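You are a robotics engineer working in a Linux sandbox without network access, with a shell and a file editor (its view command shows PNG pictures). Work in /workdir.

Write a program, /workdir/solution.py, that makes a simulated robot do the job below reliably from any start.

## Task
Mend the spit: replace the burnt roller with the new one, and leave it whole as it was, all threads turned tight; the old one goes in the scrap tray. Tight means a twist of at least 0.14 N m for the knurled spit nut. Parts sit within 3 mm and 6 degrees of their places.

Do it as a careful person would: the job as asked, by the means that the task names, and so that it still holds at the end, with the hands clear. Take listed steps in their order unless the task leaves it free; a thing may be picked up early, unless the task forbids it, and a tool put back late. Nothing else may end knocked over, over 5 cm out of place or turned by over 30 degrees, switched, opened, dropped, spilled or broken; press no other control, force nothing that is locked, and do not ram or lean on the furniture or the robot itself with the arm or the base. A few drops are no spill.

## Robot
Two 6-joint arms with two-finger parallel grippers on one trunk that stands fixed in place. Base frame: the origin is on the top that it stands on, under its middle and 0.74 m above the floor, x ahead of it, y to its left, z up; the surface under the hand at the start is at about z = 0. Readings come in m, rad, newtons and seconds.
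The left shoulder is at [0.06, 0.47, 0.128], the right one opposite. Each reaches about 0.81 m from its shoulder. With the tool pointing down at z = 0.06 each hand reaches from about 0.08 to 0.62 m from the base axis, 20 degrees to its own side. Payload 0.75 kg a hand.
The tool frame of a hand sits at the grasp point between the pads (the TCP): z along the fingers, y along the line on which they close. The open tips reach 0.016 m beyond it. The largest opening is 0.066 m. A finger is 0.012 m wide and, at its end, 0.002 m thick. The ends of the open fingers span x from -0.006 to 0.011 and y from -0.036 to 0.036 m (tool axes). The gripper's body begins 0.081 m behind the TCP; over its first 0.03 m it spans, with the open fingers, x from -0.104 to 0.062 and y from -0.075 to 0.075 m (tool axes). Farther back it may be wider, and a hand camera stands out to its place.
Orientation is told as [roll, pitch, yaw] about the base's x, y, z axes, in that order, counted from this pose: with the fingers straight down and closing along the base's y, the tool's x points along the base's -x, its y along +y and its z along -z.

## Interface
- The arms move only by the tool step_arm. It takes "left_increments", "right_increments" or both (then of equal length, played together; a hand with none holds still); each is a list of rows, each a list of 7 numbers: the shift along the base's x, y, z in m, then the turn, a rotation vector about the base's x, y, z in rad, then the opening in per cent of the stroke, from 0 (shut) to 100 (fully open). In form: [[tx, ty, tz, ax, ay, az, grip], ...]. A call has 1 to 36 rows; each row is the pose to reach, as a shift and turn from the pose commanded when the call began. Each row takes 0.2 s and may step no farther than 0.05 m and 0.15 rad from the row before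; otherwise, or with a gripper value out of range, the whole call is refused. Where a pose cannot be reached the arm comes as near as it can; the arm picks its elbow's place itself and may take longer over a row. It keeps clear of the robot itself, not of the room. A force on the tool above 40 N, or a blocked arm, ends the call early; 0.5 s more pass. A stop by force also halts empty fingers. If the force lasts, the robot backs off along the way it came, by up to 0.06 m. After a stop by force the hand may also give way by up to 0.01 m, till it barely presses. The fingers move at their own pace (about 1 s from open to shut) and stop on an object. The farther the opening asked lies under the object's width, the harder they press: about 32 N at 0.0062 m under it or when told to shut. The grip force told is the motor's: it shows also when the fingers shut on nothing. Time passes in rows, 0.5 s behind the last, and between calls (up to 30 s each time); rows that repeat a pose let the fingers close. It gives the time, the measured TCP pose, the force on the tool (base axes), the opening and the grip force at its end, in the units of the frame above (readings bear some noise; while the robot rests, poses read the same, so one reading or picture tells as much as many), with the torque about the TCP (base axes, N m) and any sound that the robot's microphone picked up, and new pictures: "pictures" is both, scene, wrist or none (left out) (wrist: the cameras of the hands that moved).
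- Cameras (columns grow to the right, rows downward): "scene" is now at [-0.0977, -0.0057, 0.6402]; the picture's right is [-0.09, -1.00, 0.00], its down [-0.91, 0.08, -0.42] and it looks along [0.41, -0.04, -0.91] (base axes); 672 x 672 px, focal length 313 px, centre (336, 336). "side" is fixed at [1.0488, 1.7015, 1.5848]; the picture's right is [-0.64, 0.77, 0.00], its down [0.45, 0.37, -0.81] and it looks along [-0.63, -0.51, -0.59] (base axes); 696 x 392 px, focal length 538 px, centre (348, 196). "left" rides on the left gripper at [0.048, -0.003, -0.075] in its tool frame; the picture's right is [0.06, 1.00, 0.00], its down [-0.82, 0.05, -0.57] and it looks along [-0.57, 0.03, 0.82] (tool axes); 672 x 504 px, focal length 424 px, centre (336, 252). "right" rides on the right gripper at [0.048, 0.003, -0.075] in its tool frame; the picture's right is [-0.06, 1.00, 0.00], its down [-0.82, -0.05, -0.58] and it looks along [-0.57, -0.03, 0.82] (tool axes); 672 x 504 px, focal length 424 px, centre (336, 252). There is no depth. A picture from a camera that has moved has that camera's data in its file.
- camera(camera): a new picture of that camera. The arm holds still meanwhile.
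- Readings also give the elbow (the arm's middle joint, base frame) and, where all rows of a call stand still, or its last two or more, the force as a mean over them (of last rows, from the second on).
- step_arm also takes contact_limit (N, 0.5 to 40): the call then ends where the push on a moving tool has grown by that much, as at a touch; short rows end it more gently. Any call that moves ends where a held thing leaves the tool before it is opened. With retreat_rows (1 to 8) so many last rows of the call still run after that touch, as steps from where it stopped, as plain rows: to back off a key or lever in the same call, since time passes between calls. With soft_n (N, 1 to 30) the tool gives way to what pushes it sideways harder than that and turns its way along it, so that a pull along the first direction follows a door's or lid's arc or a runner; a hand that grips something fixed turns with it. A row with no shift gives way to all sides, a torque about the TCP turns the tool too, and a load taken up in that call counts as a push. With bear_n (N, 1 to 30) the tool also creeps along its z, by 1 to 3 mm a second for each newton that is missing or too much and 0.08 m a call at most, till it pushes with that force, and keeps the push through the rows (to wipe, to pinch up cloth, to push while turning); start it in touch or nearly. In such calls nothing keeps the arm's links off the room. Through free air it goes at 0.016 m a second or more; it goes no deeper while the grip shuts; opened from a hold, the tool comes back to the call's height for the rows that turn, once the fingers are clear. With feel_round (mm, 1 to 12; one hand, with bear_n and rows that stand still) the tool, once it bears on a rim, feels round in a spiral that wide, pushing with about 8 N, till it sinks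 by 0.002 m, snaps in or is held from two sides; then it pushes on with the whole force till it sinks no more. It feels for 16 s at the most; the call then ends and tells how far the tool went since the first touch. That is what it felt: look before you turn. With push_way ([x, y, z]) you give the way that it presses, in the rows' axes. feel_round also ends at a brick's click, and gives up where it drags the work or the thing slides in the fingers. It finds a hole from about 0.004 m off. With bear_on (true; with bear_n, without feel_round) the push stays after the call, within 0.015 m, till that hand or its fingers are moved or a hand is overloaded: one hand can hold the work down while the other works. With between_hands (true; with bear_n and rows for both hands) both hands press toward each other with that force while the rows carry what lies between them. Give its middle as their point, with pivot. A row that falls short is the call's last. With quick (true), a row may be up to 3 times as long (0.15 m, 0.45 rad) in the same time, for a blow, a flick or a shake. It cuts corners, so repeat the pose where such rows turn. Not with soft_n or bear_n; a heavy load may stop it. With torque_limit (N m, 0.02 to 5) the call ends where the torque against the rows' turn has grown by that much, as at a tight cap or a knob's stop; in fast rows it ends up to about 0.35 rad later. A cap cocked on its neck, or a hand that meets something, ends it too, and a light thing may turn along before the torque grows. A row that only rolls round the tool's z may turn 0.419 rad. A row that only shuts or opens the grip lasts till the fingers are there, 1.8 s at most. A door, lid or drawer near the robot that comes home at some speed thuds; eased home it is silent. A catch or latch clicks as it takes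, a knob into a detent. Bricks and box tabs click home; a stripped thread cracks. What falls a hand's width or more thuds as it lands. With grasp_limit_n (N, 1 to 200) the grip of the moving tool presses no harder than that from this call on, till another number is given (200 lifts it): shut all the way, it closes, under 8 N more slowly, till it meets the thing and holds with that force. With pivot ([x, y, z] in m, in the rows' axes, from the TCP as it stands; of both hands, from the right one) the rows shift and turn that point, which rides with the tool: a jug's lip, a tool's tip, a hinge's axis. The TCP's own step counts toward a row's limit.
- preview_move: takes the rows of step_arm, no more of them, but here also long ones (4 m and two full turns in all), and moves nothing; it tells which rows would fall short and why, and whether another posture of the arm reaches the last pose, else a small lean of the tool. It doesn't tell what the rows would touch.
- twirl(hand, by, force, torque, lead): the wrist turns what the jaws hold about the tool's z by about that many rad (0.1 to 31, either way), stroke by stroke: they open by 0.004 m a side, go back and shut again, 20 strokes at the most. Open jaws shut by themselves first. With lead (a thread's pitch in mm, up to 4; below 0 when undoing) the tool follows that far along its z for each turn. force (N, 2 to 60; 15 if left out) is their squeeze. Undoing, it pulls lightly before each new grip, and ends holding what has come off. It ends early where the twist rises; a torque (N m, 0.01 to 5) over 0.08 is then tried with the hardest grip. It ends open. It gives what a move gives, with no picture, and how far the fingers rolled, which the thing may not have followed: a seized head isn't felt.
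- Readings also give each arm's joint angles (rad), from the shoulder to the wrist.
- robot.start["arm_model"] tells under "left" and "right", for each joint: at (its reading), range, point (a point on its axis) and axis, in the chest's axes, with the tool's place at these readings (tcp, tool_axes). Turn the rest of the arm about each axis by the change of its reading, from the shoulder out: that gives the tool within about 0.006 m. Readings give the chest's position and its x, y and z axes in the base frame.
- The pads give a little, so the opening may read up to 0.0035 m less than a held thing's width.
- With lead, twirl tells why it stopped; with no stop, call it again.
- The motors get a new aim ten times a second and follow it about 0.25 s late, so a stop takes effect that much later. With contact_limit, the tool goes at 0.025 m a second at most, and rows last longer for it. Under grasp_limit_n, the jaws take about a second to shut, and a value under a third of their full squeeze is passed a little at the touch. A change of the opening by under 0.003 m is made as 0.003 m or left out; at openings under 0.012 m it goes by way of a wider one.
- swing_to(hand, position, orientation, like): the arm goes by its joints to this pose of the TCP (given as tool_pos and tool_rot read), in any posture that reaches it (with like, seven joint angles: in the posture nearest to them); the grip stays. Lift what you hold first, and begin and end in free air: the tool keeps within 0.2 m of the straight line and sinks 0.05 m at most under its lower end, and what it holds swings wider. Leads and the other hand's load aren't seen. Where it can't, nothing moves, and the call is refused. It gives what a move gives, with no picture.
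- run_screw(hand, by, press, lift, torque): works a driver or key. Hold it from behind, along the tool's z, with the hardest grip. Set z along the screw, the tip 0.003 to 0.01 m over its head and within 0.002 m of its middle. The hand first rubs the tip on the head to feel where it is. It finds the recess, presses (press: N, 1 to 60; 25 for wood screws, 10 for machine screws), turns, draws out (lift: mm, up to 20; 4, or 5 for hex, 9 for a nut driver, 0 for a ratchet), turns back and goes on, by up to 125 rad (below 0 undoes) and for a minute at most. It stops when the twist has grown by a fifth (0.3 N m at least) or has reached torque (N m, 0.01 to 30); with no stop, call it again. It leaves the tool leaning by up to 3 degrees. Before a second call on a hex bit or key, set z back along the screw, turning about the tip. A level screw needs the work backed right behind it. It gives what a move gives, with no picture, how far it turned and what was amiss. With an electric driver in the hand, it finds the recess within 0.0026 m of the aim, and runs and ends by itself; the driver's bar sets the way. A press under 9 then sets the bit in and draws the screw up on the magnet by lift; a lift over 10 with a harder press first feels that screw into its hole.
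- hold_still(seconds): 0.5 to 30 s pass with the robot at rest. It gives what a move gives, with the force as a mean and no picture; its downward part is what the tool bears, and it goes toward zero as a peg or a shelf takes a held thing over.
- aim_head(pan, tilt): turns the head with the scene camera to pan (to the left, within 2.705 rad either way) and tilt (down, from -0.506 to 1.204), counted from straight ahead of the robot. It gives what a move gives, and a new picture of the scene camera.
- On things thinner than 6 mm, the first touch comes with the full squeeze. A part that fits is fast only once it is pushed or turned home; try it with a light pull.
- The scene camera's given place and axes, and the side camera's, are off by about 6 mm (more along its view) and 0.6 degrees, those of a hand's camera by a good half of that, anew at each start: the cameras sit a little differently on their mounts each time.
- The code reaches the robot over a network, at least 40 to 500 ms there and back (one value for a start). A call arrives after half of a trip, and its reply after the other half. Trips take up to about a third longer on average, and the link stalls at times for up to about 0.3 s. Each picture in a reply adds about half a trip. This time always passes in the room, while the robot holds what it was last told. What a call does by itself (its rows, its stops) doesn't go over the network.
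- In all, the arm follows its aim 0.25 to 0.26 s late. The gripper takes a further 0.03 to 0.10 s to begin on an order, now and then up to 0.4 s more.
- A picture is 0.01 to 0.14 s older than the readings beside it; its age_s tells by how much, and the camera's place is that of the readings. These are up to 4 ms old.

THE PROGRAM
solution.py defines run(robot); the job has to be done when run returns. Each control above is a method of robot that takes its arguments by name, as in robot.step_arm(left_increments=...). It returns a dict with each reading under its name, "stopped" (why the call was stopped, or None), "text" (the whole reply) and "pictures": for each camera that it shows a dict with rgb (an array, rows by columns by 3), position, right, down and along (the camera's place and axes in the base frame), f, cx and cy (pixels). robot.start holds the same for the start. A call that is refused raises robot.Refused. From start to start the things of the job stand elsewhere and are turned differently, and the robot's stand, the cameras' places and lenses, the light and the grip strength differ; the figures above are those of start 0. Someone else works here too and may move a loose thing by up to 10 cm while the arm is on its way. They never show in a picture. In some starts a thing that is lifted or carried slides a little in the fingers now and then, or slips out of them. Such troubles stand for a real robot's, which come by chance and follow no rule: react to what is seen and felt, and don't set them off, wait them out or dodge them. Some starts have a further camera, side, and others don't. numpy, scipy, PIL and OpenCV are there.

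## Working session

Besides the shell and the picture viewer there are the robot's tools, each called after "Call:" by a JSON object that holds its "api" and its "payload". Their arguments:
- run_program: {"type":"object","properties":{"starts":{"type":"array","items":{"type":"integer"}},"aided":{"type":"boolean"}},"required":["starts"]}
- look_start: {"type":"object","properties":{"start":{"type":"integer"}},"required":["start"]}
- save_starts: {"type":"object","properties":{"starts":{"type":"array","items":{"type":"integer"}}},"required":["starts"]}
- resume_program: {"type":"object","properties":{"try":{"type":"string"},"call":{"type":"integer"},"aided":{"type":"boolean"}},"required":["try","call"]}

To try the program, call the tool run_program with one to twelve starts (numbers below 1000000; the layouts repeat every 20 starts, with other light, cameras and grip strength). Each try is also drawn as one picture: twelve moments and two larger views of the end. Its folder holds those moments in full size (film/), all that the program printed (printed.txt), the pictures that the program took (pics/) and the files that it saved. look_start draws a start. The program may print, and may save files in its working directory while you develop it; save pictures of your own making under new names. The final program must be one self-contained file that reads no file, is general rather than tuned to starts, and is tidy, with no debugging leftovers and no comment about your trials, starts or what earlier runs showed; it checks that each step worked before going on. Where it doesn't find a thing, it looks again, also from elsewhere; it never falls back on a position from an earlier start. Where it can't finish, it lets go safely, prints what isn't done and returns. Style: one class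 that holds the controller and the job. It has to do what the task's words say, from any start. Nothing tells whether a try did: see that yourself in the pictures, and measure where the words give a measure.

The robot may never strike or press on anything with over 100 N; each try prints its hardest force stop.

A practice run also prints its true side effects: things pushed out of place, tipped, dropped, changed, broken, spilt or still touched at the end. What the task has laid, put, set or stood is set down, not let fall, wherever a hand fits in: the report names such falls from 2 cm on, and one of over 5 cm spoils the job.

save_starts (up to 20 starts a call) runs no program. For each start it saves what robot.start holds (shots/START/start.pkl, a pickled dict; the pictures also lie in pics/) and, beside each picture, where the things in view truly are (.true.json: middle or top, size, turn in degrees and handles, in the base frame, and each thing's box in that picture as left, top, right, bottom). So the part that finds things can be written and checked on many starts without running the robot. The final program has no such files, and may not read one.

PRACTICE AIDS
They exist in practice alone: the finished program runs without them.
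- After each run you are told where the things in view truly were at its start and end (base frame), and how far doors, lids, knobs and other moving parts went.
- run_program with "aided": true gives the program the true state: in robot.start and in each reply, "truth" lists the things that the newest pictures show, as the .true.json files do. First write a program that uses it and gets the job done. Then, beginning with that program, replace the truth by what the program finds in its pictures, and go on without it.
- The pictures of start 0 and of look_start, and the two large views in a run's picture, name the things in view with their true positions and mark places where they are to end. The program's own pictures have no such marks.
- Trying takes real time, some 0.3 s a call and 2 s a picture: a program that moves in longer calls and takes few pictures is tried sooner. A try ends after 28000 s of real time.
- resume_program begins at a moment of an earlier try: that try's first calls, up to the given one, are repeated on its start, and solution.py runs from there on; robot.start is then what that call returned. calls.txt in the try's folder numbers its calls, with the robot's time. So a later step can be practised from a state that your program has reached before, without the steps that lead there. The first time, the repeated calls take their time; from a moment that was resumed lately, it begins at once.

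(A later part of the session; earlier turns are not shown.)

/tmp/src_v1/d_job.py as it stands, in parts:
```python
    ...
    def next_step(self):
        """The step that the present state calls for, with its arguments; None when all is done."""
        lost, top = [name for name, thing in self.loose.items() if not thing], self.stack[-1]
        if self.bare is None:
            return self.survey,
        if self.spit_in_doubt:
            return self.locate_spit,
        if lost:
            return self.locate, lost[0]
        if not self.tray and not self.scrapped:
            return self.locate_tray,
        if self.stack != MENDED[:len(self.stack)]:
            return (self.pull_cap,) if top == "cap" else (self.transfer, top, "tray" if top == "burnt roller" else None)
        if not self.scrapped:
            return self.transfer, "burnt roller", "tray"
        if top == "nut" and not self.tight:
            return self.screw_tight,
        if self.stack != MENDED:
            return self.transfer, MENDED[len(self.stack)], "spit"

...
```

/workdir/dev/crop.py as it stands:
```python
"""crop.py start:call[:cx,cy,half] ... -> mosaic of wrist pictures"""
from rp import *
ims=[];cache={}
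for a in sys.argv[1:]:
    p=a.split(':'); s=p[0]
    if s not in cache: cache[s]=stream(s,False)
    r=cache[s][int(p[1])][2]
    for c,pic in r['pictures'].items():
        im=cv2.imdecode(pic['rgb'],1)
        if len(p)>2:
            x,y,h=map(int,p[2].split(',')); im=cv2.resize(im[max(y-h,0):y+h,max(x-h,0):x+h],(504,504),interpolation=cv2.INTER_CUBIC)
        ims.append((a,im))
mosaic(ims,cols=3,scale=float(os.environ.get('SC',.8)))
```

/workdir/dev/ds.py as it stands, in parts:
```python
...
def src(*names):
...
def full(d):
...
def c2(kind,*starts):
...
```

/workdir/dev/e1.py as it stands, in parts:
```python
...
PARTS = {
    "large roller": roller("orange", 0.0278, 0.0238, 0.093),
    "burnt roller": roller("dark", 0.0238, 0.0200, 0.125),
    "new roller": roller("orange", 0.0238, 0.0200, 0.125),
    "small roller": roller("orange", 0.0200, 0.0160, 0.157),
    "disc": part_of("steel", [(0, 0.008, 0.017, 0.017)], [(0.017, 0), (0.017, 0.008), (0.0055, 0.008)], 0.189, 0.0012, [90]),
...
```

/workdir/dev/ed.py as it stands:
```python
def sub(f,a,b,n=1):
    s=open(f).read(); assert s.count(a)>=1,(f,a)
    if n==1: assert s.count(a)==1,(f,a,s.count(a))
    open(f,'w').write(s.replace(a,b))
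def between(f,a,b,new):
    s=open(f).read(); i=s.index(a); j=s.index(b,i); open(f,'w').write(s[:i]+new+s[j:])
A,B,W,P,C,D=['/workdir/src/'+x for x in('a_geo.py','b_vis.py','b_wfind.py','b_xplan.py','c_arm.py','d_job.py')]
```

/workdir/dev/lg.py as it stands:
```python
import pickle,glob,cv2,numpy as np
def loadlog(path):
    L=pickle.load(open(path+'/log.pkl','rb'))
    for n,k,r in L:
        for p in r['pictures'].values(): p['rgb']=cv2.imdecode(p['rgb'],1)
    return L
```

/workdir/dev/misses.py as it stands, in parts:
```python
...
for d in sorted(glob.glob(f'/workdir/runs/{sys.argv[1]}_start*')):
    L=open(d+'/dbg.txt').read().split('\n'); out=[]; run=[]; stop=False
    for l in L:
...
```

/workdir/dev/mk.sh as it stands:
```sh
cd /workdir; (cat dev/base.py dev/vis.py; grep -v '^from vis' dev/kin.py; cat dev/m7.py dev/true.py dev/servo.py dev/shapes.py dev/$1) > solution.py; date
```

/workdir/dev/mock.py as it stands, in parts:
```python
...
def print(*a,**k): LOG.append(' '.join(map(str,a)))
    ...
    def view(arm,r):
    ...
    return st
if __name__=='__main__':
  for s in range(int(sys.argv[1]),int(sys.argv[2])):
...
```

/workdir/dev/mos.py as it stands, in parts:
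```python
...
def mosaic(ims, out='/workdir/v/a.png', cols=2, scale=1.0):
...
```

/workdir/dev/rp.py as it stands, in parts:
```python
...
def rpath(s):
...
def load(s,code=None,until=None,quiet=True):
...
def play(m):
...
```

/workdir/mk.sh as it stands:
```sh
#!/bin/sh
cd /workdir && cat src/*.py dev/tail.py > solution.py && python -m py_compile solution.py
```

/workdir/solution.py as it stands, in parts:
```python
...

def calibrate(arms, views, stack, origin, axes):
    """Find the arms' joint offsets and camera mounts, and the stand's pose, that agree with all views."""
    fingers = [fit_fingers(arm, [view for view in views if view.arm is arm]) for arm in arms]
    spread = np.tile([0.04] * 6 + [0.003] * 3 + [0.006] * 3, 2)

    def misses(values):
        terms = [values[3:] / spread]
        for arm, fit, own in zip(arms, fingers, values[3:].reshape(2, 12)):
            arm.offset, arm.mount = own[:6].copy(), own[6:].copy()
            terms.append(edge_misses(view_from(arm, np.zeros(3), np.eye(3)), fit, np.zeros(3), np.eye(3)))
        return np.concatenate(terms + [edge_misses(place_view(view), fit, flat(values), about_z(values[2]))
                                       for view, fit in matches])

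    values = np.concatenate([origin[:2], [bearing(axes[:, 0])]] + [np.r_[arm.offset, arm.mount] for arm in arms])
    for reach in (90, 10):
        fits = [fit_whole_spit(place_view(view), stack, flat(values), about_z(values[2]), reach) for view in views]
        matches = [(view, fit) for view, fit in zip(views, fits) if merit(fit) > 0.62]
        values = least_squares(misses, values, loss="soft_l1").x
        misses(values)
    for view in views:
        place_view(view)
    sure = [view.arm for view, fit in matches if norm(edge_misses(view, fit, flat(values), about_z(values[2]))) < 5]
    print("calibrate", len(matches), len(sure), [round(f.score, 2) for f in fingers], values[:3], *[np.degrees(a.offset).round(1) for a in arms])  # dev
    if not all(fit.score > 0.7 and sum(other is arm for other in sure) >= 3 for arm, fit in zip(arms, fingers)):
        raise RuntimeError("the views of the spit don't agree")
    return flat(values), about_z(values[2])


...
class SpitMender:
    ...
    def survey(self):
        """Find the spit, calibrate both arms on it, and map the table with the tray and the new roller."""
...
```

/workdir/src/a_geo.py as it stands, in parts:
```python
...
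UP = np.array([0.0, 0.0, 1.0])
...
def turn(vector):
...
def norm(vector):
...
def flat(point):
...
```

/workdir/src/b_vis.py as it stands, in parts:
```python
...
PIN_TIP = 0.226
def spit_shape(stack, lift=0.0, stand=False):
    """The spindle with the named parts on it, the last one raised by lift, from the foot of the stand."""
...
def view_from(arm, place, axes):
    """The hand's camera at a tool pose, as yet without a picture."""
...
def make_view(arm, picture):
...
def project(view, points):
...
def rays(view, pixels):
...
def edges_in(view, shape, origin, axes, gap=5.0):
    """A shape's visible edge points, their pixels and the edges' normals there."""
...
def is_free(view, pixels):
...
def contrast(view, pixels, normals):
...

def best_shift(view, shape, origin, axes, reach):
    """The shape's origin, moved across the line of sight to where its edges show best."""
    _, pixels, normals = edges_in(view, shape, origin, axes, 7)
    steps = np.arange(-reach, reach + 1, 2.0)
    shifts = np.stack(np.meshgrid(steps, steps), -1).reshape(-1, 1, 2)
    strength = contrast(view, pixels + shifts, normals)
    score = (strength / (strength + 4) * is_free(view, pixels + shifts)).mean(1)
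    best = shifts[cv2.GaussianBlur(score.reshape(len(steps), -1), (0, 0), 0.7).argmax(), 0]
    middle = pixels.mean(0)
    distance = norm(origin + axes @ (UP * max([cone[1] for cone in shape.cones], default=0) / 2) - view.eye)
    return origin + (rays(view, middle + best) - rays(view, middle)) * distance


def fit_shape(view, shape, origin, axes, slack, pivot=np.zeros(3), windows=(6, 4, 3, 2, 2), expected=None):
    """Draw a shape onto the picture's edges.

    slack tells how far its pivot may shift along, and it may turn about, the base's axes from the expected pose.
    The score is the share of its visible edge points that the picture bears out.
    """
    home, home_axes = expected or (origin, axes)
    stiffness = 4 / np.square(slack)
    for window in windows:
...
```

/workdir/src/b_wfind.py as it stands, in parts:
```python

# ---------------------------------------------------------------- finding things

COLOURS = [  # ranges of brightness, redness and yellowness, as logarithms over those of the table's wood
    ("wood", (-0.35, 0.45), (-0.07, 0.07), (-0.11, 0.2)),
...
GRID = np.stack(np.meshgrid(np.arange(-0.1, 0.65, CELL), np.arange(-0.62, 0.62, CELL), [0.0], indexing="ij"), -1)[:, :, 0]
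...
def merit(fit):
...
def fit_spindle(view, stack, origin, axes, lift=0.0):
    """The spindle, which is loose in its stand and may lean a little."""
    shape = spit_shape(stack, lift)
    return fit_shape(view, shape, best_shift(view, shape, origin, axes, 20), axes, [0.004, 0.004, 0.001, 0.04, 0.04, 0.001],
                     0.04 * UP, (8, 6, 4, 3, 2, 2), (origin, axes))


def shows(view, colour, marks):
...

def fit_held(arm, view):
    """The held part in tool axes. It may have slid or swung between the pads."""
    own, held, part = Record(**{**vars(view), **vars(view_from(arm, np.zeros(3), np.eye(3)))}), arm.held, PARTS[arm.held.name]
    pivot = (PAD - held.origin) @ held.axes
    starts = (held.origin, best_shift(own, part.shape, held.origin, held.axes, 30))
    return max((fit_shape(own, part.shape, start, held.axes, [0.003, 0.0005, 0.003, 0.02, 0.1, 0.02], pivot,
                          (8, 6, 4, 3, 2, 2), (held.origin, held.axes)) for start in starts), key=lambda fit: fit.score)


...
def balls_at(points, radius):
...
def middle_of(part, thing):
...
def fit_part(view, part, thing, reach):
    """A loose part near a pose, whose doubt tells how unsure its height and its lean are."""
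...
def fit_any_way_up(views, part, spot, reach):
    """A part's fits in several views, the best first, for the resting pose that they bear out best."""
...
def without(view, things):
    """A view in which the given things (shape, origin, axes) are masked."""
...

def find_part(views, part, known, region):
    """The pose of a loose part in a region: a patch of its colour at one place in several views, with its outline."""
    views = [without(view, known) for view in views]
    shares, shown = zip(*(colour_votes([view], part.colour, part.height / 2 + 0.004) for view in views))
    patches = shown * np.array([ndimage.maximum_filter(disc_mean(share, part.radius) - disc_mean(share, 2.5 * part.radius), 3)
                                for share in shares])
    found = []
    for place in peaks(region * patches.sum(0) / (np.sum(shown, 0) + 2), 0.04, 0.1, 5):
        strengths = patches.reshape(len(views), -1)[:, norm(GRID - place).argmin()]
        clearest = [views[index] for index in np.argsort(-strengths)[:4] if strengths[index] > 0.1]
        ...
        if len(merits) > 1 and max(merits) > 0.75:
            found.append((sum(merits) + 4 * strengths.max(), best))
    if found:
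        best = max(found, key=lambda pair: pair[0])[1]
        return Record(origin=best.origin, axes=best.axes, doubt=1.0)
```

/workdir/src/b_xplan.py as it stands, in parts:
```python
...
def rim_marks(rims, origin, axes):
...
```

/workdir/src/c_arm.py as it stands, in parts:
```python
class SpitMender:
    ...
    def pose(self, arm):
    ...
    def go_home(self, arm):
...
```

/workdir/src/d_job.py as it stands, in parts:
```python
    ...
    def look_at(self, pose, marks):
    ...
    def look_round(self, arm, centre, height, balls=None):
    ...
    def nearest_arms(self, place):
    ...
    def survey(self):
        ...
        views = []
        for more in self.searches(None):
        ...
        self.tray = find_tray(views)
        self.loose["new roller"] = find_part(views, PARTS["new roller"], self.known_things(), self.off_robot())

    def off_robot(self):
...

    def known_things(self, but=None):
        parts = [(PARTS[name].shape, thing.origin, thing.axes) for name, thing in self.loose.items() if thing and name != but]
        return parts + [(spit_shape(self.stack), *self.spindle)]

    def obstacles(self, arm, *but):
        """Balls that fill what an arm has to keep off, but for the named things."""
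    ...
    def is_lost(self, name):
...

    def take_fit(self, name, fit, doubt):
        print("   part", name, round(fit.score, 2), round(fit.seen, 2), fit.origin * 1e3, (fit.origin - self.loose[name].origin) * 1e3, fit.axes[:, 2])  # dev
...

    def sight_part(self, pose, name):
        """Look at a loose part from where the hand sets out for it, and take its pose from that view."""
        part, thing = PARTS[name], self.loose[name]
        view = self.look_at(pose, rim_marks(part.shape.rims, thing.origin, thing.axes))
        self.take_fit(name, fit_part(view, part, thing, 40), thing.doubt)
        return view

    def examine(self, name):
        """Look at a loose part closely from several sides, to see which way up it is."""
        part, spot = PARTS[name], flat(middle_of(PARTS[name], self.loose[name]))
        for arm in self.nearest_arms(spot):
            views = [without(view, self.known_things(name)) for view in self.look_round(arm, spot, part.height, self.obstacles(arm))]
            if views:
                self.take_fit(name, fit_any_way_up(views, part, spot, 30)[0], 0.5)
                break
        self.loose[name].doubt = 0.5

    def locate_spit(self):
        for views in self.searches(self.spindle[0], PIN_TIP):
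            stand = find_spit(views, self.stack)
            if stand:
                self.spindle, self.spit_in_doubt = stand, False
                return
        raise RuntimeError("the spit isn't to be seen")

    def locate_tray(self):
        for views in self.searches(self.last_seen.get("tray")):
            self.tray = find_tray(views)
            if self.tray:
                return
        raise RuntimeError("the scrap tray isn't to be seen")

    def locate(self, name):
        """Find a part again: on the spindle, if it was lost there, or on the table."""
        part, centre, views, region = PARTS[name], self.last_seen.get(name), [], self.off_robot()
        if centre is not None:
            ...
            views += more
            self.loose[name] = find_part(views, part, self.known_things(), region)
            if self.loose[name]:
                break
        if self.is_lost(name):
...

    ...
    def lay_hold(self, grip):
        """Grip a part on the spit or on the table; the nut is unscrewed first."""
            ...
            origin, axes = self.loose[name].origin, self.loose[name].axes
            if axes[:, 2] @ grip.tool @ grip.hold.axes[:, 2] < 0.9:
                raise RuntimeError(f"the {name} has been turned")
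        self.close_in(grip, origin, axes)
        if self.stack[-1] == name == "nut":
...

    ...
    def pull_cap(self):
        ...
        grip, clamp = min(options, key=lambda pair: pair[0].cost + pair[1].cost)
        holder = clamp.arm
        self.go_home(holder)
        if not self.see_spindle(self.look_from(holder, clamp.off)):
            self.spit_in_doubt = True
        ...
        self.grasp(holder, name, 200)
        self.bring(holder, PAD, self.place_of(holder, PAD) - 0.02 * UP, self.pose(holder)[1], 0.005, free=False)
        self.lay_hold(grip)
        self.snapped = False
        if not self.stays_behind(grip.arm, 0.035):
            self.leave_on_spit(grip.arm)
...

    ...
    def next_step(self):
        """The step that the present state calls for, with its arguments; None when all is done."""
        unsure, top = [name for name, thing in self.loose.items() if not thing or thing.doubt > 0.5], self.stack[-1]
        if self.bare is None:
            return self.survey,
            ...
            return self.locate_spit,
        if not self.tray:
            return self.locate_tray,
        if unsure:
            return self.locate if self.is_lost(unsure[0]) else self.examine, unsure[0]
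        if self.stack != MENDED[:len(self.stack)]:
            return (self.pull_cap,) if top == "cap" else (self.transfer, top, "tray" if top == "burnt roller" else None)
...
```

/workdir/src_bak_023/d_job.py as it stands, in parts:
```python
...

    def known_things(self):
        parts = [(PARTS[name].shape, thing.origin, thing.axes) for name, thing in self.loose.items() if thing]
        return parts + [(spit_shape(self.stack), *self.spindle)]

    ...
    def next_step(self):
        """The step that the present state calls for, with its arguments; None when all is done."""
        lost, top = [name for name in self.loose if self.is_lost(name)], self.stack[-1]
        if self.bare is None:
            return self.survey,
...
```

View /workdir/v/a.png

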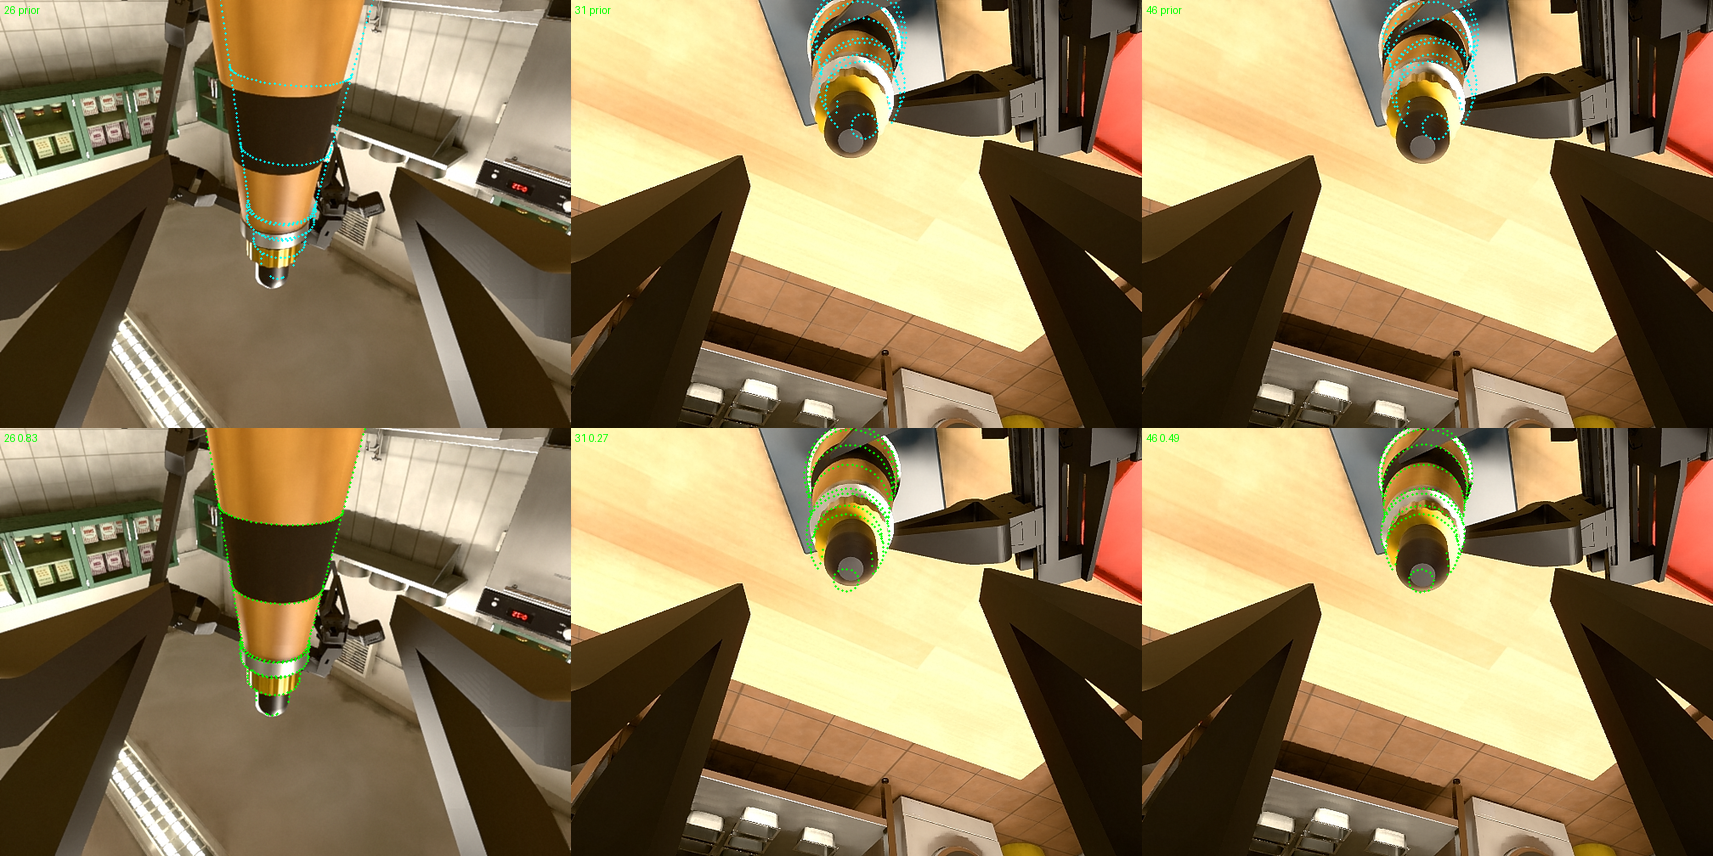

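```bash
cd /workdir/dev && cat > t32.py <<'EOF'
from ds import *
exec(src()); import builtins,time; print=lambda *a,**k:None
P_=builtins.print
def shift2(view, shape, origin, axes, reach, n=1):
    points, pixels, normals = edges_in(view, shape, origin, axes, 7)
    distances = norm(points @ axes.T + origin - view.eye); distance=distances.mean()
    steps = np.arange(-reach, reach + 1, 2.0)
    shifts = np.stack(np.meshgrid(steps, steps), -1).reshape(-1, 1, 2)
    moved = pixels + shifts * distance / distances[:, None]
    strength = contrast(view, moved, normals)
    score = (strength / (strength + 4) * is_free(view, moved)).mean(1)
    best = shifts[cv2.GaussianBlur(score.reshape(len(steps), -1), (0, 0), 0.7).argmax(), 0]
    middle = pixels.mean(0)
    return origin + (rays(view, middle + best) - rays(view, middle)) * distance
def shift3(view, shape, origin, axes, reach):
    # level shifts in metres
    points, pixels, normals = edges_in(view, shape, origin, axes, 7)
    steps = np.arange(-reach, reach + 1e-6, .0007)
    shifts = np.stack(np.meshgrid(steps, steps, [0]), -1).reshape(-1, 1, 3)
    moved = project(view, points @ axes.T + origin + shifts)
    strength = contrast(view, moved, normals)
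    score = (strength / (strength + 4) * is_free(view, moved)).mean(1)
    return origin+shifts[cv2.GaussianBlur(score.reshape(len(steps), -1), (0, 0), 0.7).argmax(), 0]
def fs(v,shape,start,origin,axes): return fit_shape(v, shape, start, axes, [0.004, 0.004, 0.001, 0.04, 0.04, 0.001],0.04 * UP, (8, 6, 4, 3, 2, 2), (origin, axes))
rng=np.random.default_rng(int(sys.argv[1])); R=[]
for k,(s,o) in enumerate(c2('spit')):
    if k%2!=int(sys.argv[1]): continue
    v=full(o['v']); st=o['stack']; lift=o['lift']*(st[-1]=='nut'); shape=spit_shape(st,lift); o0,A0=flat(o['spindle'][0]),o['spindle'][1]
    ref=fit_spindle(v,st,o0,A0,lift)
    if ref.score<.6: continue
    tip=lambda f:(f.origin+PIN_TIP*f.axes[:,2])[:2]
    for d in(.004,.008):
        a=rng.uniform(0,7); org=flat(ref.origin)+d*np.array([np.cos(a),np.sin(a),0]); A=turn(np.r_[rng.normal(0,.008,2),0])@ref.axes
        F=[fs(v,shape,x,org,A) for x in(best_shift(v,shape,org,A,20),shift2(v,shape,org,A,20),shift2(v,shape,org,A,32),shift3(v,shape,org,A,.014))]
        F.append(max(F[0],F[2],key=lambda f:f.evidence))
        R.append((d,st[-1]=='cap',*[norm(tip(f)-tip(ref))<.001 for f in F],*[f.score<.5 for f in F]))
R=np.array(R,float)
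for d in(.004,.008):
    for c in(0,1): r=R[(R[:,0]==d)&(R[:,1]==c)]; P_(d,c,len(r),'ok',r[:,2:7].mean(0).round(2),'refused',r[:,7:].mean(0).round(2))
EOF
(python t32.py 0 > /tmp/o0 &  python t32.py 1 > /tmp/o1; wait); cat /tmp/o0 /tmp/o1
```

```text
0.004 0 124 ok [0.93 0.98 0.98 0.98 0.99] refused [0.07 0.01 0.01 0.02 0.01]
0.004 1 16 ok [0.88 1.   1.   1.   1.  ] refused [0.12 0.   0.   0.   0.  ]
0.008 0 124 ok [0.74 0.92 0.94 0.98 0.96] refused [0.21 0.06 0.02 0.01 0.02]
0.008 1 16 ok [0.44 0.94 1.   1.   1.  ] refused [0.56 0.06 0.   0.   0.  ]
0.004 0 127 ok [0.89 0.98 0.98 0.98 0.98] refused [0.1  0.01 0.01 0.01 0.01]
0.004 1 13 ok [0.69 1.   1.   1.   1.  ] refused [0.31 0.   0.   0.   0.  ]
0.008 0 127 ok [0.82 0.91 0.98 0.98 0.98] refused [0.15 0.06 0.   0.01 0.  ]
0.008 1 13 ok [0.15 0.69 0.92 1.   0.92] refused [0.85 0.31 0.08 0.   0.08]
```

```bash
cd /workdir/dev && cat > e2.py <<'EOF'
from ed import *
between(B,'def best_shift(','def fit_shape(','''def best_shift(view, shape, origin, axes, reach, level=False):
    """The shape's origin, moved across the line of sight or else level, to where its edges show best."""
    points, pixels, normals = edges_in(view, shape, origin, axes, 7)
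    places, middle, steps = points @ axes.T + origin, pixels.mean(0), np.arange(-reach, reach + 1, 2.0)
    slides, sight = np.stack(np.meshgrid(steps, steps), -1).reshape(-1, 1, 2), places.mean(0) - view.eye
    shifts = (rays(view, middle + slides) - rays(view, middle)) * norm(sight)
    if level:
        shifts -= shifts[..., 2:] * sight / sight[2]
    pixels = project(view, places + shifts) if level else pixels + slides
    strength = contrast(view, pixels, normals)
    score = (strength / (strength + 4) * is_free(view, pixels)).mean(1)
    return origin + shifts[cv2.GaussianBlur(score.reshape(len(steps), -1), (0, 0), 0.7).argmax(), 0]


''')
sub(W,'''    shape = spit_shape(stack, lift)
    return fit_shape(view, shape, best_shift(view, shape, origin, axes, 20), axes, [0.004, 0.004, 0.001, 0.04, 0.04, 0.001],
                     0.04 * UP, (8, 6, 4, 3, 2, 2), (origin, axes))
''','''    shape = spit_shape(stack, lift)
    start = best_shift(view, shape, origin, axes, 32, level=view.eye[2] > PIN_TIP)
    return fit_shape(view, shape, start, axes, [0.004, 0.004, 0.001, 0.04, 0.04, 0.001], 0.04 * UP, (8, 6, 4, 3, 2, 2),
                     (origin, axes))
''')
sub(D,'''        holder = clamp.arm
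        self.go_home(holder)
''','''        holder, from_above = clamp.arm, self.spindle
        self.go_home(holder)
''')
sub(D,'''self.pose(holder)[1], 0.005, free=False)
        self.lay_hold(grip)
''','''self.pose(holder)[1], 0.005, free=False)
        self.spindle = from_above
        self.lay_hold(grip)
''')
# candidates are confirmed by a close look
between(W,'def find_part(','    views = [without','''def find_part(views, part, known, region):
    """Where a loose part may be in a region, the likeliest first: patches of its colour and outline in several views."""
''')
between(W,'''            found.append((sum(merits)''','\n\n# ------------------------------------------------' if False else '        return Record(origin=best.origin, axes=best.axes, doubt=1.0)\n','''            found.append((sum(merits) + 4 * strengths.max(), flat(middle_of(part, best))))
''')
sub(W,'''        return Record(origin=best.origin, axes=best.axes, doubt=1.0)
''','''    return [spot for _, spot in sorted(found, key=lambda pair: -pair[0])]
''')
between(D,'    def take_fit(','    def locate_spit','''    def sight_part(self, pose, name):
        """Look at a loose part from where the hand sets out for it, and take its pose from that view."""
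        part, thing = PARTS[name], self.loose[name]
        view = self.look_at(pose, rim_marks(part.shape.rims, thing.origin, thing.axes))
        fit = fit_part(view, part, thing, 40)
        print("   part", name, round(fit.score, 2), round(fit.seen, 2), fit.origin * 1e3, (fit.origin - thing.origin) * 1e3, fit.axes[:, 2])  # dev
        if merit(fit) < 0.55 or fit.axes[:, 2] @ thing.axes[:, 2] < 0.92:
            self.loose[name], self.last_seen[name] = None, thing.origin
            raise RuntimeError(f"the {name} isn't as it was")
        self.loose[name] = Record(origin=fit.origin, axes=fit.axes, doubt=thing.doubt)
        return view

    def examine(self, name, spot):
        """Look closely from several sides whether a part is at a spot, and which way up."""
        part, known = PARTS[name], self.known_things()
        for arm in self.nearest_arms(spot):
            balls = np.concatenate([self.obstacles(arm), balls_at([spot + 0.02 * UP], 0.03)])
            views = [without(view, known) for view in self.look_round(arm, spot, part.height, balls)]
            if views:
                fit = fit_any_way_up(views, part, spot, 30)[0]
                print("   part", name, round(fit.score, 2), round(fit.seen, 2), fit.origin * 1e3, fit.axes[:, 2])  # dev
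                if merit(fit) > 0.68:
                    self.loose[name] = Record(origin=fit.origin, axes=fit.axes, doubt=0.5)
                return

    def seek(self, name, views, region):
        """Examine the places where the views may show a lost part; those where it isn't leave the region."""
        for spot in find_part(views, PARTS[name], self.known_things(), region):
            if self.is_lost(name) and region.flat[norm(GRID - spot).argmin()]:
                self.examine(name, spot)
                region &= norm(GRID - spot) > 0.03

''')
sub(D,'''        self.loose["new roller"] = find_part(views, PARTS["new roller"], self.known_things(), self.off_robot())
''','''        self.seek("new roller", views, self.off_robot())
''')
sub(D,'''    def known_things(self, but=None):
        parts = [(PARTS[name].shape, thing.origin, thing.axes) for name, thing in self.loose.items() if thing and name != but]
''','''    def known_things(self):
        parts = [(PARTS[name].shape, thing.origin, thing.axes) for name, thing in self.loose.items() if thing]
''')
sub(D,"part, centre, views, region = PARTS[name], self.last_seen.get(name), [], self.off_robot()","centre, views, region = self.last_seen.get(name), [], self.off_robot()")
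sub(D,'''            self.loose[name] = find_part(views, part, self.known_things(), region)
            if self.loose[name]:
''','''            self.seek(name, views, region)
            if self.loose[name]:
''')
sub(D,'''            if axes[:, 2] @ grip.tool @ grip.hold.axes[:, 2] < 0.9:
                raise RuntimeError(f"the {name} has been turned")
''','')
sub(D,'''        unsure, top = [name for name, thing in self.loose.items() if not thing or thing.doubt > 0.5], self.stack[-1]
''','''        lost, top = [name for name in self.loose if self.is_lost(name)], self.stack[-1]
''')
sub(D,'''        if not self.tray:
            return self.locate_tray,
        if unsure:
            return self.locate if self.is_lost(unsure[0]) else self.examine, unsure[0]
''','''        if lost:
            return self.locate, lost[0]
        if not self.tray:
            return self.locate_tray,
''')
EOF
python e2.py && cd .. && ./mk.sh && sed -n '/^def find_part/,/^# ----/p' src/b_wfind.py && sed -n '/def locate(self/,/# ------/p' src/d_job.py
cd dev && sed -i 's/F=\[fs(v,shape,x,org,A) for x in(.*/F=[fit_spindle(v,st,org,A,lift)]*4/' t32.py && (python t32.py 0 > /tmp/o0 &  python t32.py 1 > /tmp/o1; wait); cat /tmp/o0 /tmp/o1
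```

```text
def find_part(views, part, known, region):
    """Where a loose part may be in a region, the likeliest first: patches of its colour and outline in several views."""
    views = [without(view, known) for view in views]
    shares, shown = zip(*(colour_votes([view], part.colour, part.height / 2 + 0.004) for view in views))
    patches = shown * np.array([ndimage.maximum_filter(disc_mean(share, part.radius) - disc_mean(share, 2.5 * part.radius), 3)
                                for share in shares])
    found = []
    for place in peaks(region * patches.sum(0) / (np.sum(shown, 0) + 2), 0.04, 0.1, 5):
        strengths = patches.reshape(len(views), -1)[:, norm(GRID - place).argmin()]
        clearest = [views[index] for index in np.argsort(-strengths)[:4] if strengths[index] > 0.1]
        best, *_ = fits = fit_any_way_up(clearest, part, place, 12)
        merits = [merit(fit) for fit in fits if norm(middle_of(part, fit) - middle_of(part, best)) < 0.025 and merit(fit) > 0.6]
        print("   cand", place, np.sort(strengths)[::-1][:4].round(2), np.round(merits, 2), best.axes[:, 2], round(best.evidence))  # dev
        if len(merits) > 1 and max(merits) > 0.75:
            found.append((sum(merits) + 4 * strengths.max(), flat(middle_of(part, best))))
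    return [spot for _, spot in sorted(found, key=lambda pair: -pair[0])]
    def locate(self, name):
        """Find a part again: on the spindle, if it was lost there, or on the table."""
        centre, views, region = self.last_seen.get(name), [], self.off_robot()
        if centre is not None:
            above = norm(flat(centre - self.spindle[0])) < 0.05 and self.choose_grip(name, "spit")
            if above:
                self.sight_spit(above)
            places = [centre, self.spindle[0]] + ([self.tray.floor] if self.tray else [])
            region &= (self.bare > 0) | np.any([norm(GRID - flat(place)) < 0.1 for place in places], 0)
        for more in self.searches(centre) if self.is_lost(name) else ():
            views += more
            self.seek(name, views, region)
            if self.loose[name]:
                break
        if self.is_lost(name):
            raise RuntimeError(f"the {name} isn't to be seen")

    # ------------------------------------------------------------ choosing grips and places
0.004 0 123 ok [0.98 0.98 0.98 0.98 0.98] refused [0.01 0.01 0.01 0.01 0.01]
0.004 1 16 ok [1. 1. 1. 1. 1.] refused [0. 0. 0. 0. 0.]
0.008 0 123 ok [0.98 0.98 0.98 0.98 0.98] refused [0. 0. 0. 0. 0.]
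0.008 1 16 ok [1. 1. 1. 1. 1.] refused [0. 0. 0. 0. 0.]
0.004 0 126 ok [0.99 0.99 0.99 0.99 0.99] refused [0. 0. 0. 0. 0.]
0.004 1 13 ok [1. 1. 1. 1. 1.] refused [0. 0. 0. 0. 0.]
0.008 0 126 ok [0.98 0.98 0.98 0.98 0.98] refused [0. 0. 0. 0. 0.]
0.008 1 13 ok [1. 1. 1. 1. 1.] refused [0. 0. 0. 0. 0.]
```

```bash
cd /workdir/dev && python - <<'EOF'
from ed import *
sub(D,"if self.is_lost(name) and region.flat[norm(GRID - spot).argmin()]:","if self.is_lost(name):")
EOF
cd .. && ./mk.sh && cat runs/02[1-4]*/dbg.txt | grep "   held" | sed 's/^\[[0-9 ]*\] *held //' | sed 's/ roller/_roller/' | awk '{print $1,$2}' | sort -k1,1 -k2,2n | awk '{a[$1]=a[$1]" "$2; n[$1]++} END{for(k in a) print k,n[k],substr(a[k],1,120)}'
cd dev && cat > t25.py <<'EOF'
# replay surveys with the present code
from rp import *
np.set_printoptions(precision=3,suppress=True,linewidth=200)
for s in sys.argv[1:]:
    m,G,rb=load(s,'/workdir/solution.py'); out=[]; spots=[]
    G['print']=lambda *a,**k: out.append(a) if a[0]=='calibrate' else None
    m.examine=lambda name,spot: spots.append(spot[:2])
    try: m.survey()
    except Exception as e: print(s,'FAIL',repr(e)); continue
    old=[l for l in open(rpath(s)+'/dbg.txt') if 'calibrate' in l][0].split('calibrate')[1][:20]
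    print(s,out[0][1:4],'was',old,m.spindle[0][:2],'bare',(m.bare>.04).sum(),spots[:2])
EOF
(python t25.py 120 122 125 126 130 132 134 136 137 138 144 > /tmp/o0 & python t25.py 148 161 163 166 167 168 171 173 175 179 185 > /tmp/o1; wait); cat /tmp/o0 /tmp/o1
```

```text
cap 103  0.25 0.37 0.37 0.41 0.57 0.59 0.59 0.63 0.63 0.64 0.65 0.65 0.65 0.66 0.66 0.66 0.66 0.67 0.67 0.68 0.68 0.68 0.68 0.69
nut 92  0.15 0.17 0.24 0.28 0.31 0.32 0.35 0.35 0.36 0.59 0.6 0.62 0.62 0.62 0.63 0.65 0.65 0.66 0.66 0.66 0.66 0.67 0.67 0.67 
burnt_roller 66  0.62 0.63 0.63 0.63 0.63 0.63 0.63 0.63 0.63 0.64 0.64 0.64 0.64 0.64 0.65 0.65 0.65 0.66 0.66 0.68 0.68 0.68 0.68 0.68
small_roller 59  0.54 0.75 0.76 0.76 0.77 0.78 0.79 0.79 0.79 0.8 0.8 0.8 0.8 0.81 0.81 0.81 0.81 0.81 0.81 0.81 0.82 0.82 0.82 0.82 0.8
new_roller 29  0.35 0.45 0.7 0.74 0.77 0.77 0.78 0.78 0.79 0.79 0.8 0.8 0.81 0.81 0.82 0.82 0.82 0.82 0.83 0.83 0.83 0.83 0.83 0.83 0.
disc 51  0.42 0.76 0.82 0.82 0.84 0.85 0.86 0.86 0.87 0.88 0.88 0.89 0.89 0.89 0.9 0.92 0.92 0.93 0.93 0.95 0.95 0.95 0.95 0.95 
120 (13, 13, [0.97, 1.0]) was  13 13 [0.97, 1.0] [ [ 0.14 -0.1 ] bare 6214 [array([0.12, 0.17]), array([0.12, 0.17])]
122 (13, 13, [0.98, 1.0]) was  13 13 [0.98, 1.0] [ [ 0.18 -0.04] bare 5949 [array([ 0.46, -0.17]), array([ 0.47, -0.17])]
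125 (12, 12, [1.0, 1.0]) was  12 12 [1.0, 1.0] [  [ 0.19 -0.01] bare 7479 [array([0.14, 0.3 ]), array([0.14, 0.31])]
126 (13, 13, [0.93, 1.0]) was  13 13 [0.93, 1.0] [ [0.14 0.11] bare 8082 [array([0.19, 0.31]), array([0.1 , 0.61])]
130 (13, 13, [0.99, 1.0]) was  13 13 [0.99, 1.0] [ [ 0.12 -0.09] bare 7103 [array([0.12, 0.21]), array([0.12, 0.21])]
132 (13, 13, [0.92, 1.0]) was  13 13 [0.92, 1.0] [ [ 0.16 -0.06] bare 7780 [array([0.13, 0.27]), array([0.13, 0.29])]
134 (13, 13, [0.98, 0.92]) was  13 13 [0.98, 0.92]  [ 0.15 -0.1 ] bare 6633 [array([0.08, 0.22]), array([0.08, 0.22])]
136 (12, 12, [0.94, 0.99]) was  12 12 [0.94, 0.99]  [0.17 0.13] bare 9465 [array([0.3 , 0.31])]
137 (13, 13, [0.85, 1.0]) was  13 13 [0.85, 1.0] [ [ 0.15 -0.07] bare 7289 [array([0.15, 0.26]), array([0.14, 0.27])]
138 (13, 13, [1.0, 0.89]) was  13 13 [1.0, 0.89] [ [ 0.13 -0.13] bare 6681 [array([0.09, 0.12]), array([0.08, 0.13])]
144 (12, 12, [1.0, 0.9]) was  12 12 [1.0, 0.9] [  [ 0.2 -0. ] bare 8586 [array([0.22, 0.26]), array([0.22, 0.26])]
148 (13, 13, [0.95, 0.98]) was  13 13 [0.95, 0.98]  [ 0.32 -0.06] bare 12583 [array([ 0.45, -0.27])]
161 (13, 13, [1.0, 0.99]) was  13 13 [1.0, 0.99] [ [0.15 0.06] bare 6311 [array([0.15, 0.27]), array([-0.1 ,  0.61])]
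163 (13, 13, [0.9, 1.0]) was  13 13 [0.9, 1.0] [0 [0.22 0.02] bare 8153 [array([0.16, 0.29]), array([0.16, 0.31])]
166 (13, 13, [0.99, 1.0]) was  13 13 [0.99, 1.0] [ [0.14 0.11] bare 8296 [array([0.19, 0.31])]
167 (13, 13, [0.99, 0.97]) was  13 13 [0.99, 0.97]  [0.26 0.09] bare 9793 [array([0.27, 0.37])]
168 (13, 13, [0.99, 0.98]) was  13 13 [0.99, 0.98]  [ 0.32 -0.06] bare 12194 [array([ 0.45, -0.27])]
171 (12, 12, [1.0, 0.99]) was  12 12 [1.0, 0.99] [ [ 0.2  -0.02] bare 6548 [array([0.22, 0.33]), array([0.22, 0.34])]
173 (13, 13, [1.0, 1.0]) was  13 13 [1.0, 1.0] [0 [0.21 0.05] bare 9354 [array([0.24, 0.27])]
175 (13, 13, [1.0, 0.97]) was  13 13 [1.0, 0.97] [ [0.15 0.12] bare 9034 [array([0.27, 0.35]), array([0.27, 0.34])]
179 (13, 13, [1.0, 1.0]) was  13 13 [1.0, 1.0] [0 [0.2  0.02] bare 8371 [array([0.17, 0.32]), array([-0.07,  0.62])]
185 (12, 12, [1.0, 1.0]) was  12 12 [1.0, 1.0] [  [ 0.19 -0.01] bare 5837 [array([0.15, 0.32]), array([0.14, 0.3 ])]
```

```bash
cd /workdir && grep -E "   held [a-z ]* 0\.([0-4][0-9]*|5[0-5]*) " runs/02[1-4]*/dbg.txt | cut -c6-170 | sed 's/\s\+/ /g'
```

```text
021_start120/dbg.txt:[207 476] held new roller 0.45 [ 7.04 0.07 34.48] [0.21 0.07 1.75] [-0.02 -0.21 0.01]
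021_start122/dbg.txt:[160 363] held new roller 0.35 [ 3.3 -0.31 30.85] [-0.7 -0.31 -0.83] [ 0.58 -0.86 0.01]
022_start161/dbg.txt:[112 256] held nut 0.17 [ 4.46 0.01 23.77] [2.68 0.01 0.86] [-0.01 -0.83 -0. ]
022_start161/dbg.txt:[114 261] held nut 0.15 [ 3.4 -0.01 23.45] [ 1.62 -0.01 0.54] [0.01 1.19 0. ]
022_start161/dbg.txt:[221 450] held nut 0.32 [ 4.48 0.05 19.11] [-0.7 0.05 -0.03] [-0.07 0.07 0.01]
022_start168/dbg.txt:[116 264] held nut 0.35 [ 1.49 -0.1 22.37] [ 0.76 -0.1 0.54] [0.03 1.72 0.02]
022_start168/dbg.txt:[118 269] held nut 0.36 [ 1.38 -0.04 22.03] [ 0.65 -0.04 0.2 ] [-0. 1.61 0.01]
022_start168/dbg.txt:[203 428] held disc 0.42 [ 2.72 -0.11 21.56] [ 0.07 -0.11 2.16] [-0.02 -2.45 0.01]
022_start168/dbg.txt:[217 451] held nut 0.31 [ 4.24 0.01 19.02] [-0.29 0.01 0.22] [ 0.04 -0.03 0. ]
023_start161/dbg.txt:[98 212] held nut 0.28 [ 2.77 -0.05 20.03] [ 0.87 -0.05 -1.06] [ 0.05 -0.37 0.01]
023_start161/dbg.txt:[100 218] held nut 0.24 [ 2.84 -0.05 20.32] [ 0.94 -0.05 -0.78] [ 0.01 -0.02 0.01]
023_start161/dbg.txt:[239 481] held nut 0.35 [ 7.09 -0.09 22.02] [ 0.22 -0.09 -1.03] [ 0.05 -0.21 -0.02]
023_start171/dbg.txt:[333 688] held cap 0.37 [ 4.22 0.02 18.61] [ 0.17 0.02 -0.28] [-0.08 0.99 0. ]
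023_start171/dbg.txt:[340 698] held cap 0.37 [ 4.07 -0.02 18.68] [ 0.02 -0.02 -0.21] [ 0.01 0.72 -0. ]
023_start171/dbg.txt:[341 700] held cap 0.41 [ 4.12 -0. 18.68] [ 0.07 -0. -0.21] [ 0.02 0.91 -0. ]
023_start173/dbg.txt:[152 375] held small roller 0.54 [-4.44 -0.02 4.4 ] [ 0.51 -0.02 0.77] [-0.08 4.21 0.15]
023_start175/dbg.txt:[49 117] held cap 0.25 [-3.22 -0.01 4.94] [-0.15 -0.01 0.18] [-0.01 5.26 0.02]
```

```bash
cd /workdir/dev && grep -v "miss\|anchor" ../runs/021_start122/dbg.txt | grep -B6 -A10 "held new roller 0.35" | cut -c1-170; SC=0.7 python crop.py /workdir/runs/021_start120:207 /workdir/runs/021_start122:160 /workdir/runs/022_start168:203 /workdir/runs/023_start175:49
```

```text
[151 344]    shows red 1.0 0.75
[151 344] STEP transfer ('new roller', 'spit')
[151 344]    grip new roller right 0.0 [0.55 0.83 0.95 0.21 1.59 0.54]
[152 348]    any way up 50.05 50.05 [ 0.3  -0.09  0.95]
[152 348]    part new roller 0.83 1.0 0.94 [ 461.22 -166.63    8.46] [-0.45  0.5   3.26] [ 0.3  -0.1   0.95]
[158 356]    grasp new roller 0.0432
[160 363]    held new roller 0.35 [ 3.3  -0.31 30.85] [-0.7  -0.31 -0.83] [ 0.58 -0.86  0.01]
[160 363]    spindle 0.95 1.0 [72] [184.79 -39.47 226.4 ] [-0.3  -0.09]
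[163 367]    lowered 0.212 [ 0.25  0.21 -0.22]
[164 369]    lowered 0.197 [ 0.26  0.18 -2.02]
[165 371]    lowered 0.122 [-0.66  1.86  3.5 ]
[168 377]    spindle 0.88 1.0 [72, 49] [186.24 -38.71 226.25] [0.21 0.29]
[168 377] STEP transfer ('small roller', 'spit')
[168 377]    grip small roller right 0.0 [ 0.98  0.51  1.51 -0.    1.12  1.77]
[169 381]    part small roller 0.94 1.0 0.36 [320.12 -78.8    0.69] [-0.19 -0.    0.06] [-0.  0.  1.]
[172 387]    grasp small roller 0.0344
[174 393]    held small roller 0.81 [ 3.92  0.09 31.75] [ 0.11  0.09 -0.26] [-0.22  0.27  0.  ]
```

View /workdir/v/a.png

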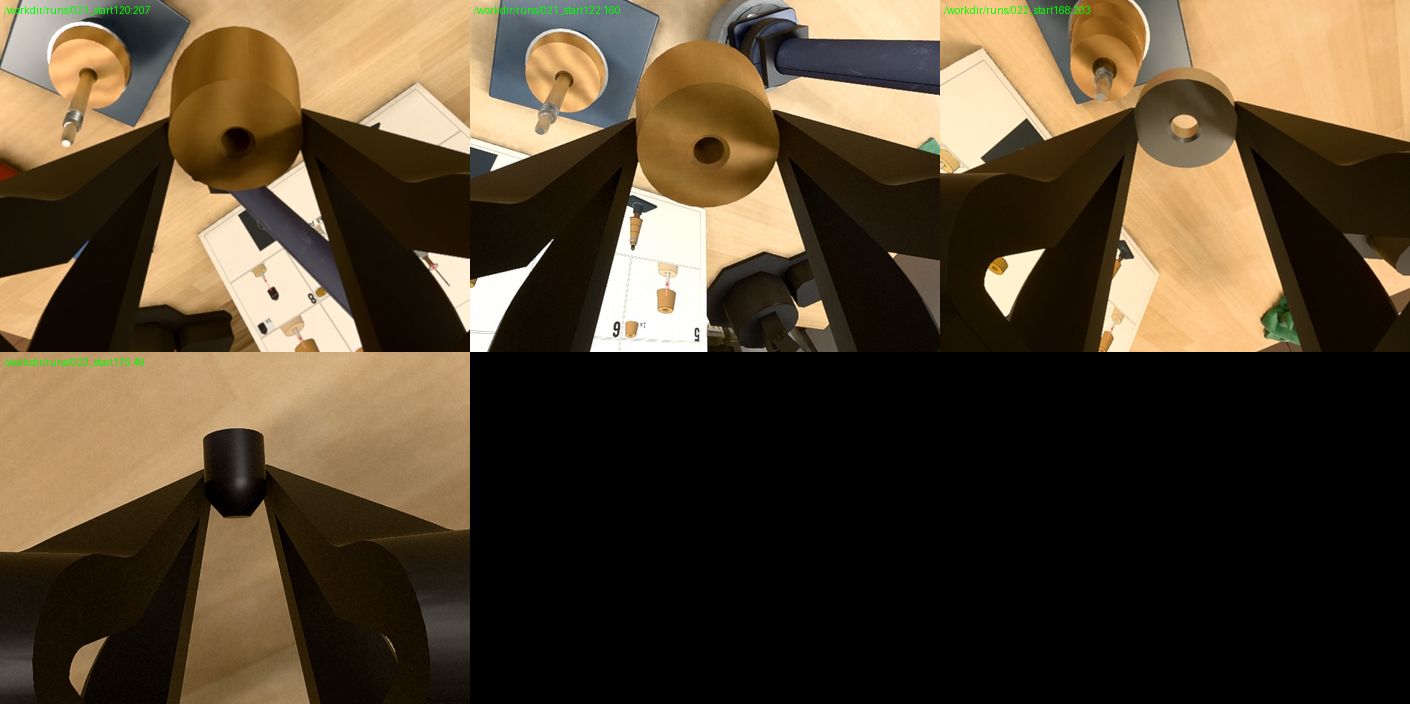

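```bash
cd /workdir/dev && cat > coll3.py <<'EOF'
"""keep the inputs of fit_held"""
from rp import *
import copy
for s in sys.argv[1:]:
    m,G,rb=load(s); out=[]; fh=G['fit_held']
    def spy(arm,v):
        a=copy.deepcopy(arm); out.append(dict(n=rb.n,arm=dict(vars(a),held=vars(a.held)),png=cv2.imencode('.png',v.rgb)[1])); return fh(arm,v)
    G['fit_held']=spy
    if 'find_part' in G and '021' not in s: pass
    try: play(m)
    except Exception as e: print(s,'desync',rb.n,repr(e))
    pickle.dump(out,open(f'/tmp/c3_{s[-3:]}.pkl','wb')); print(s,len(out),flush=True)
EOF
(python coll3.py /workdir/runs/021_start{120,125,132,138} > /tmp/o0 & python coll3.py /workdir/runs/021_start{122,126,137,148} > /tmp/o1; wait); cat /tmp/o0 /tmp/o1
cat > t33.py <<'EOF'
from ds import *
exec(src()); import builtins; print=builtins.print
def items(*ss):
    for f in sorted(glob.glob('/tmp/c3_*.pkl')):
        if ss and f[8:11] not in ss: continue
        for o in pickle.load(open(f,'rb')):
            arm=Record(**o['arm']); arm.held=Record(**arm.held); v=make_view(arm,{'rgb':cv2.imdecode(o['png'],1)}); yield f[8:11],o['n'],arm,v
def draw(arm,v,fit):
    own=Record(**{**vars(v),**vars(view_from(arm,np.zeros(3),np.eye(3)))}); im=cv2.resize(v.rgb[:330,170:500],None,fx=2,fy=2,interpolation=cv2.INTER_CUBIC)
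    for p in edges_in(own,PARTS[arm.held.name].shape,fit.origin,fit.axes)[1]: cv2.circle(im,tuple(np.round((p-[170,0])*2+.5).astype(int)),2,(0,255,0),-1)
    return im
if __name__=='__main__':
    ims=[]
    for s,n,arm,v in items('120','122'):
        if arm.held.name=='new roller': f=fit_held(arm,v); ims.append((f'{s} {n} {f.score:.2f}',draw(arm,v,f)))
    mosaic(ims,cols=3,scale=.8)
EOF
python t33.py
```

```text
/workdir/runs/021_start120 16
/workdir/runs/021_start125 12
/workdir/runs/021_start132 16
/workdir/runs/021_start138 13
/workdir/runs/021_start122 12
/workdir/runs/021_start126 12
/workdir/runs/021_start137 16
/workdir/runs/021_start148 12
```

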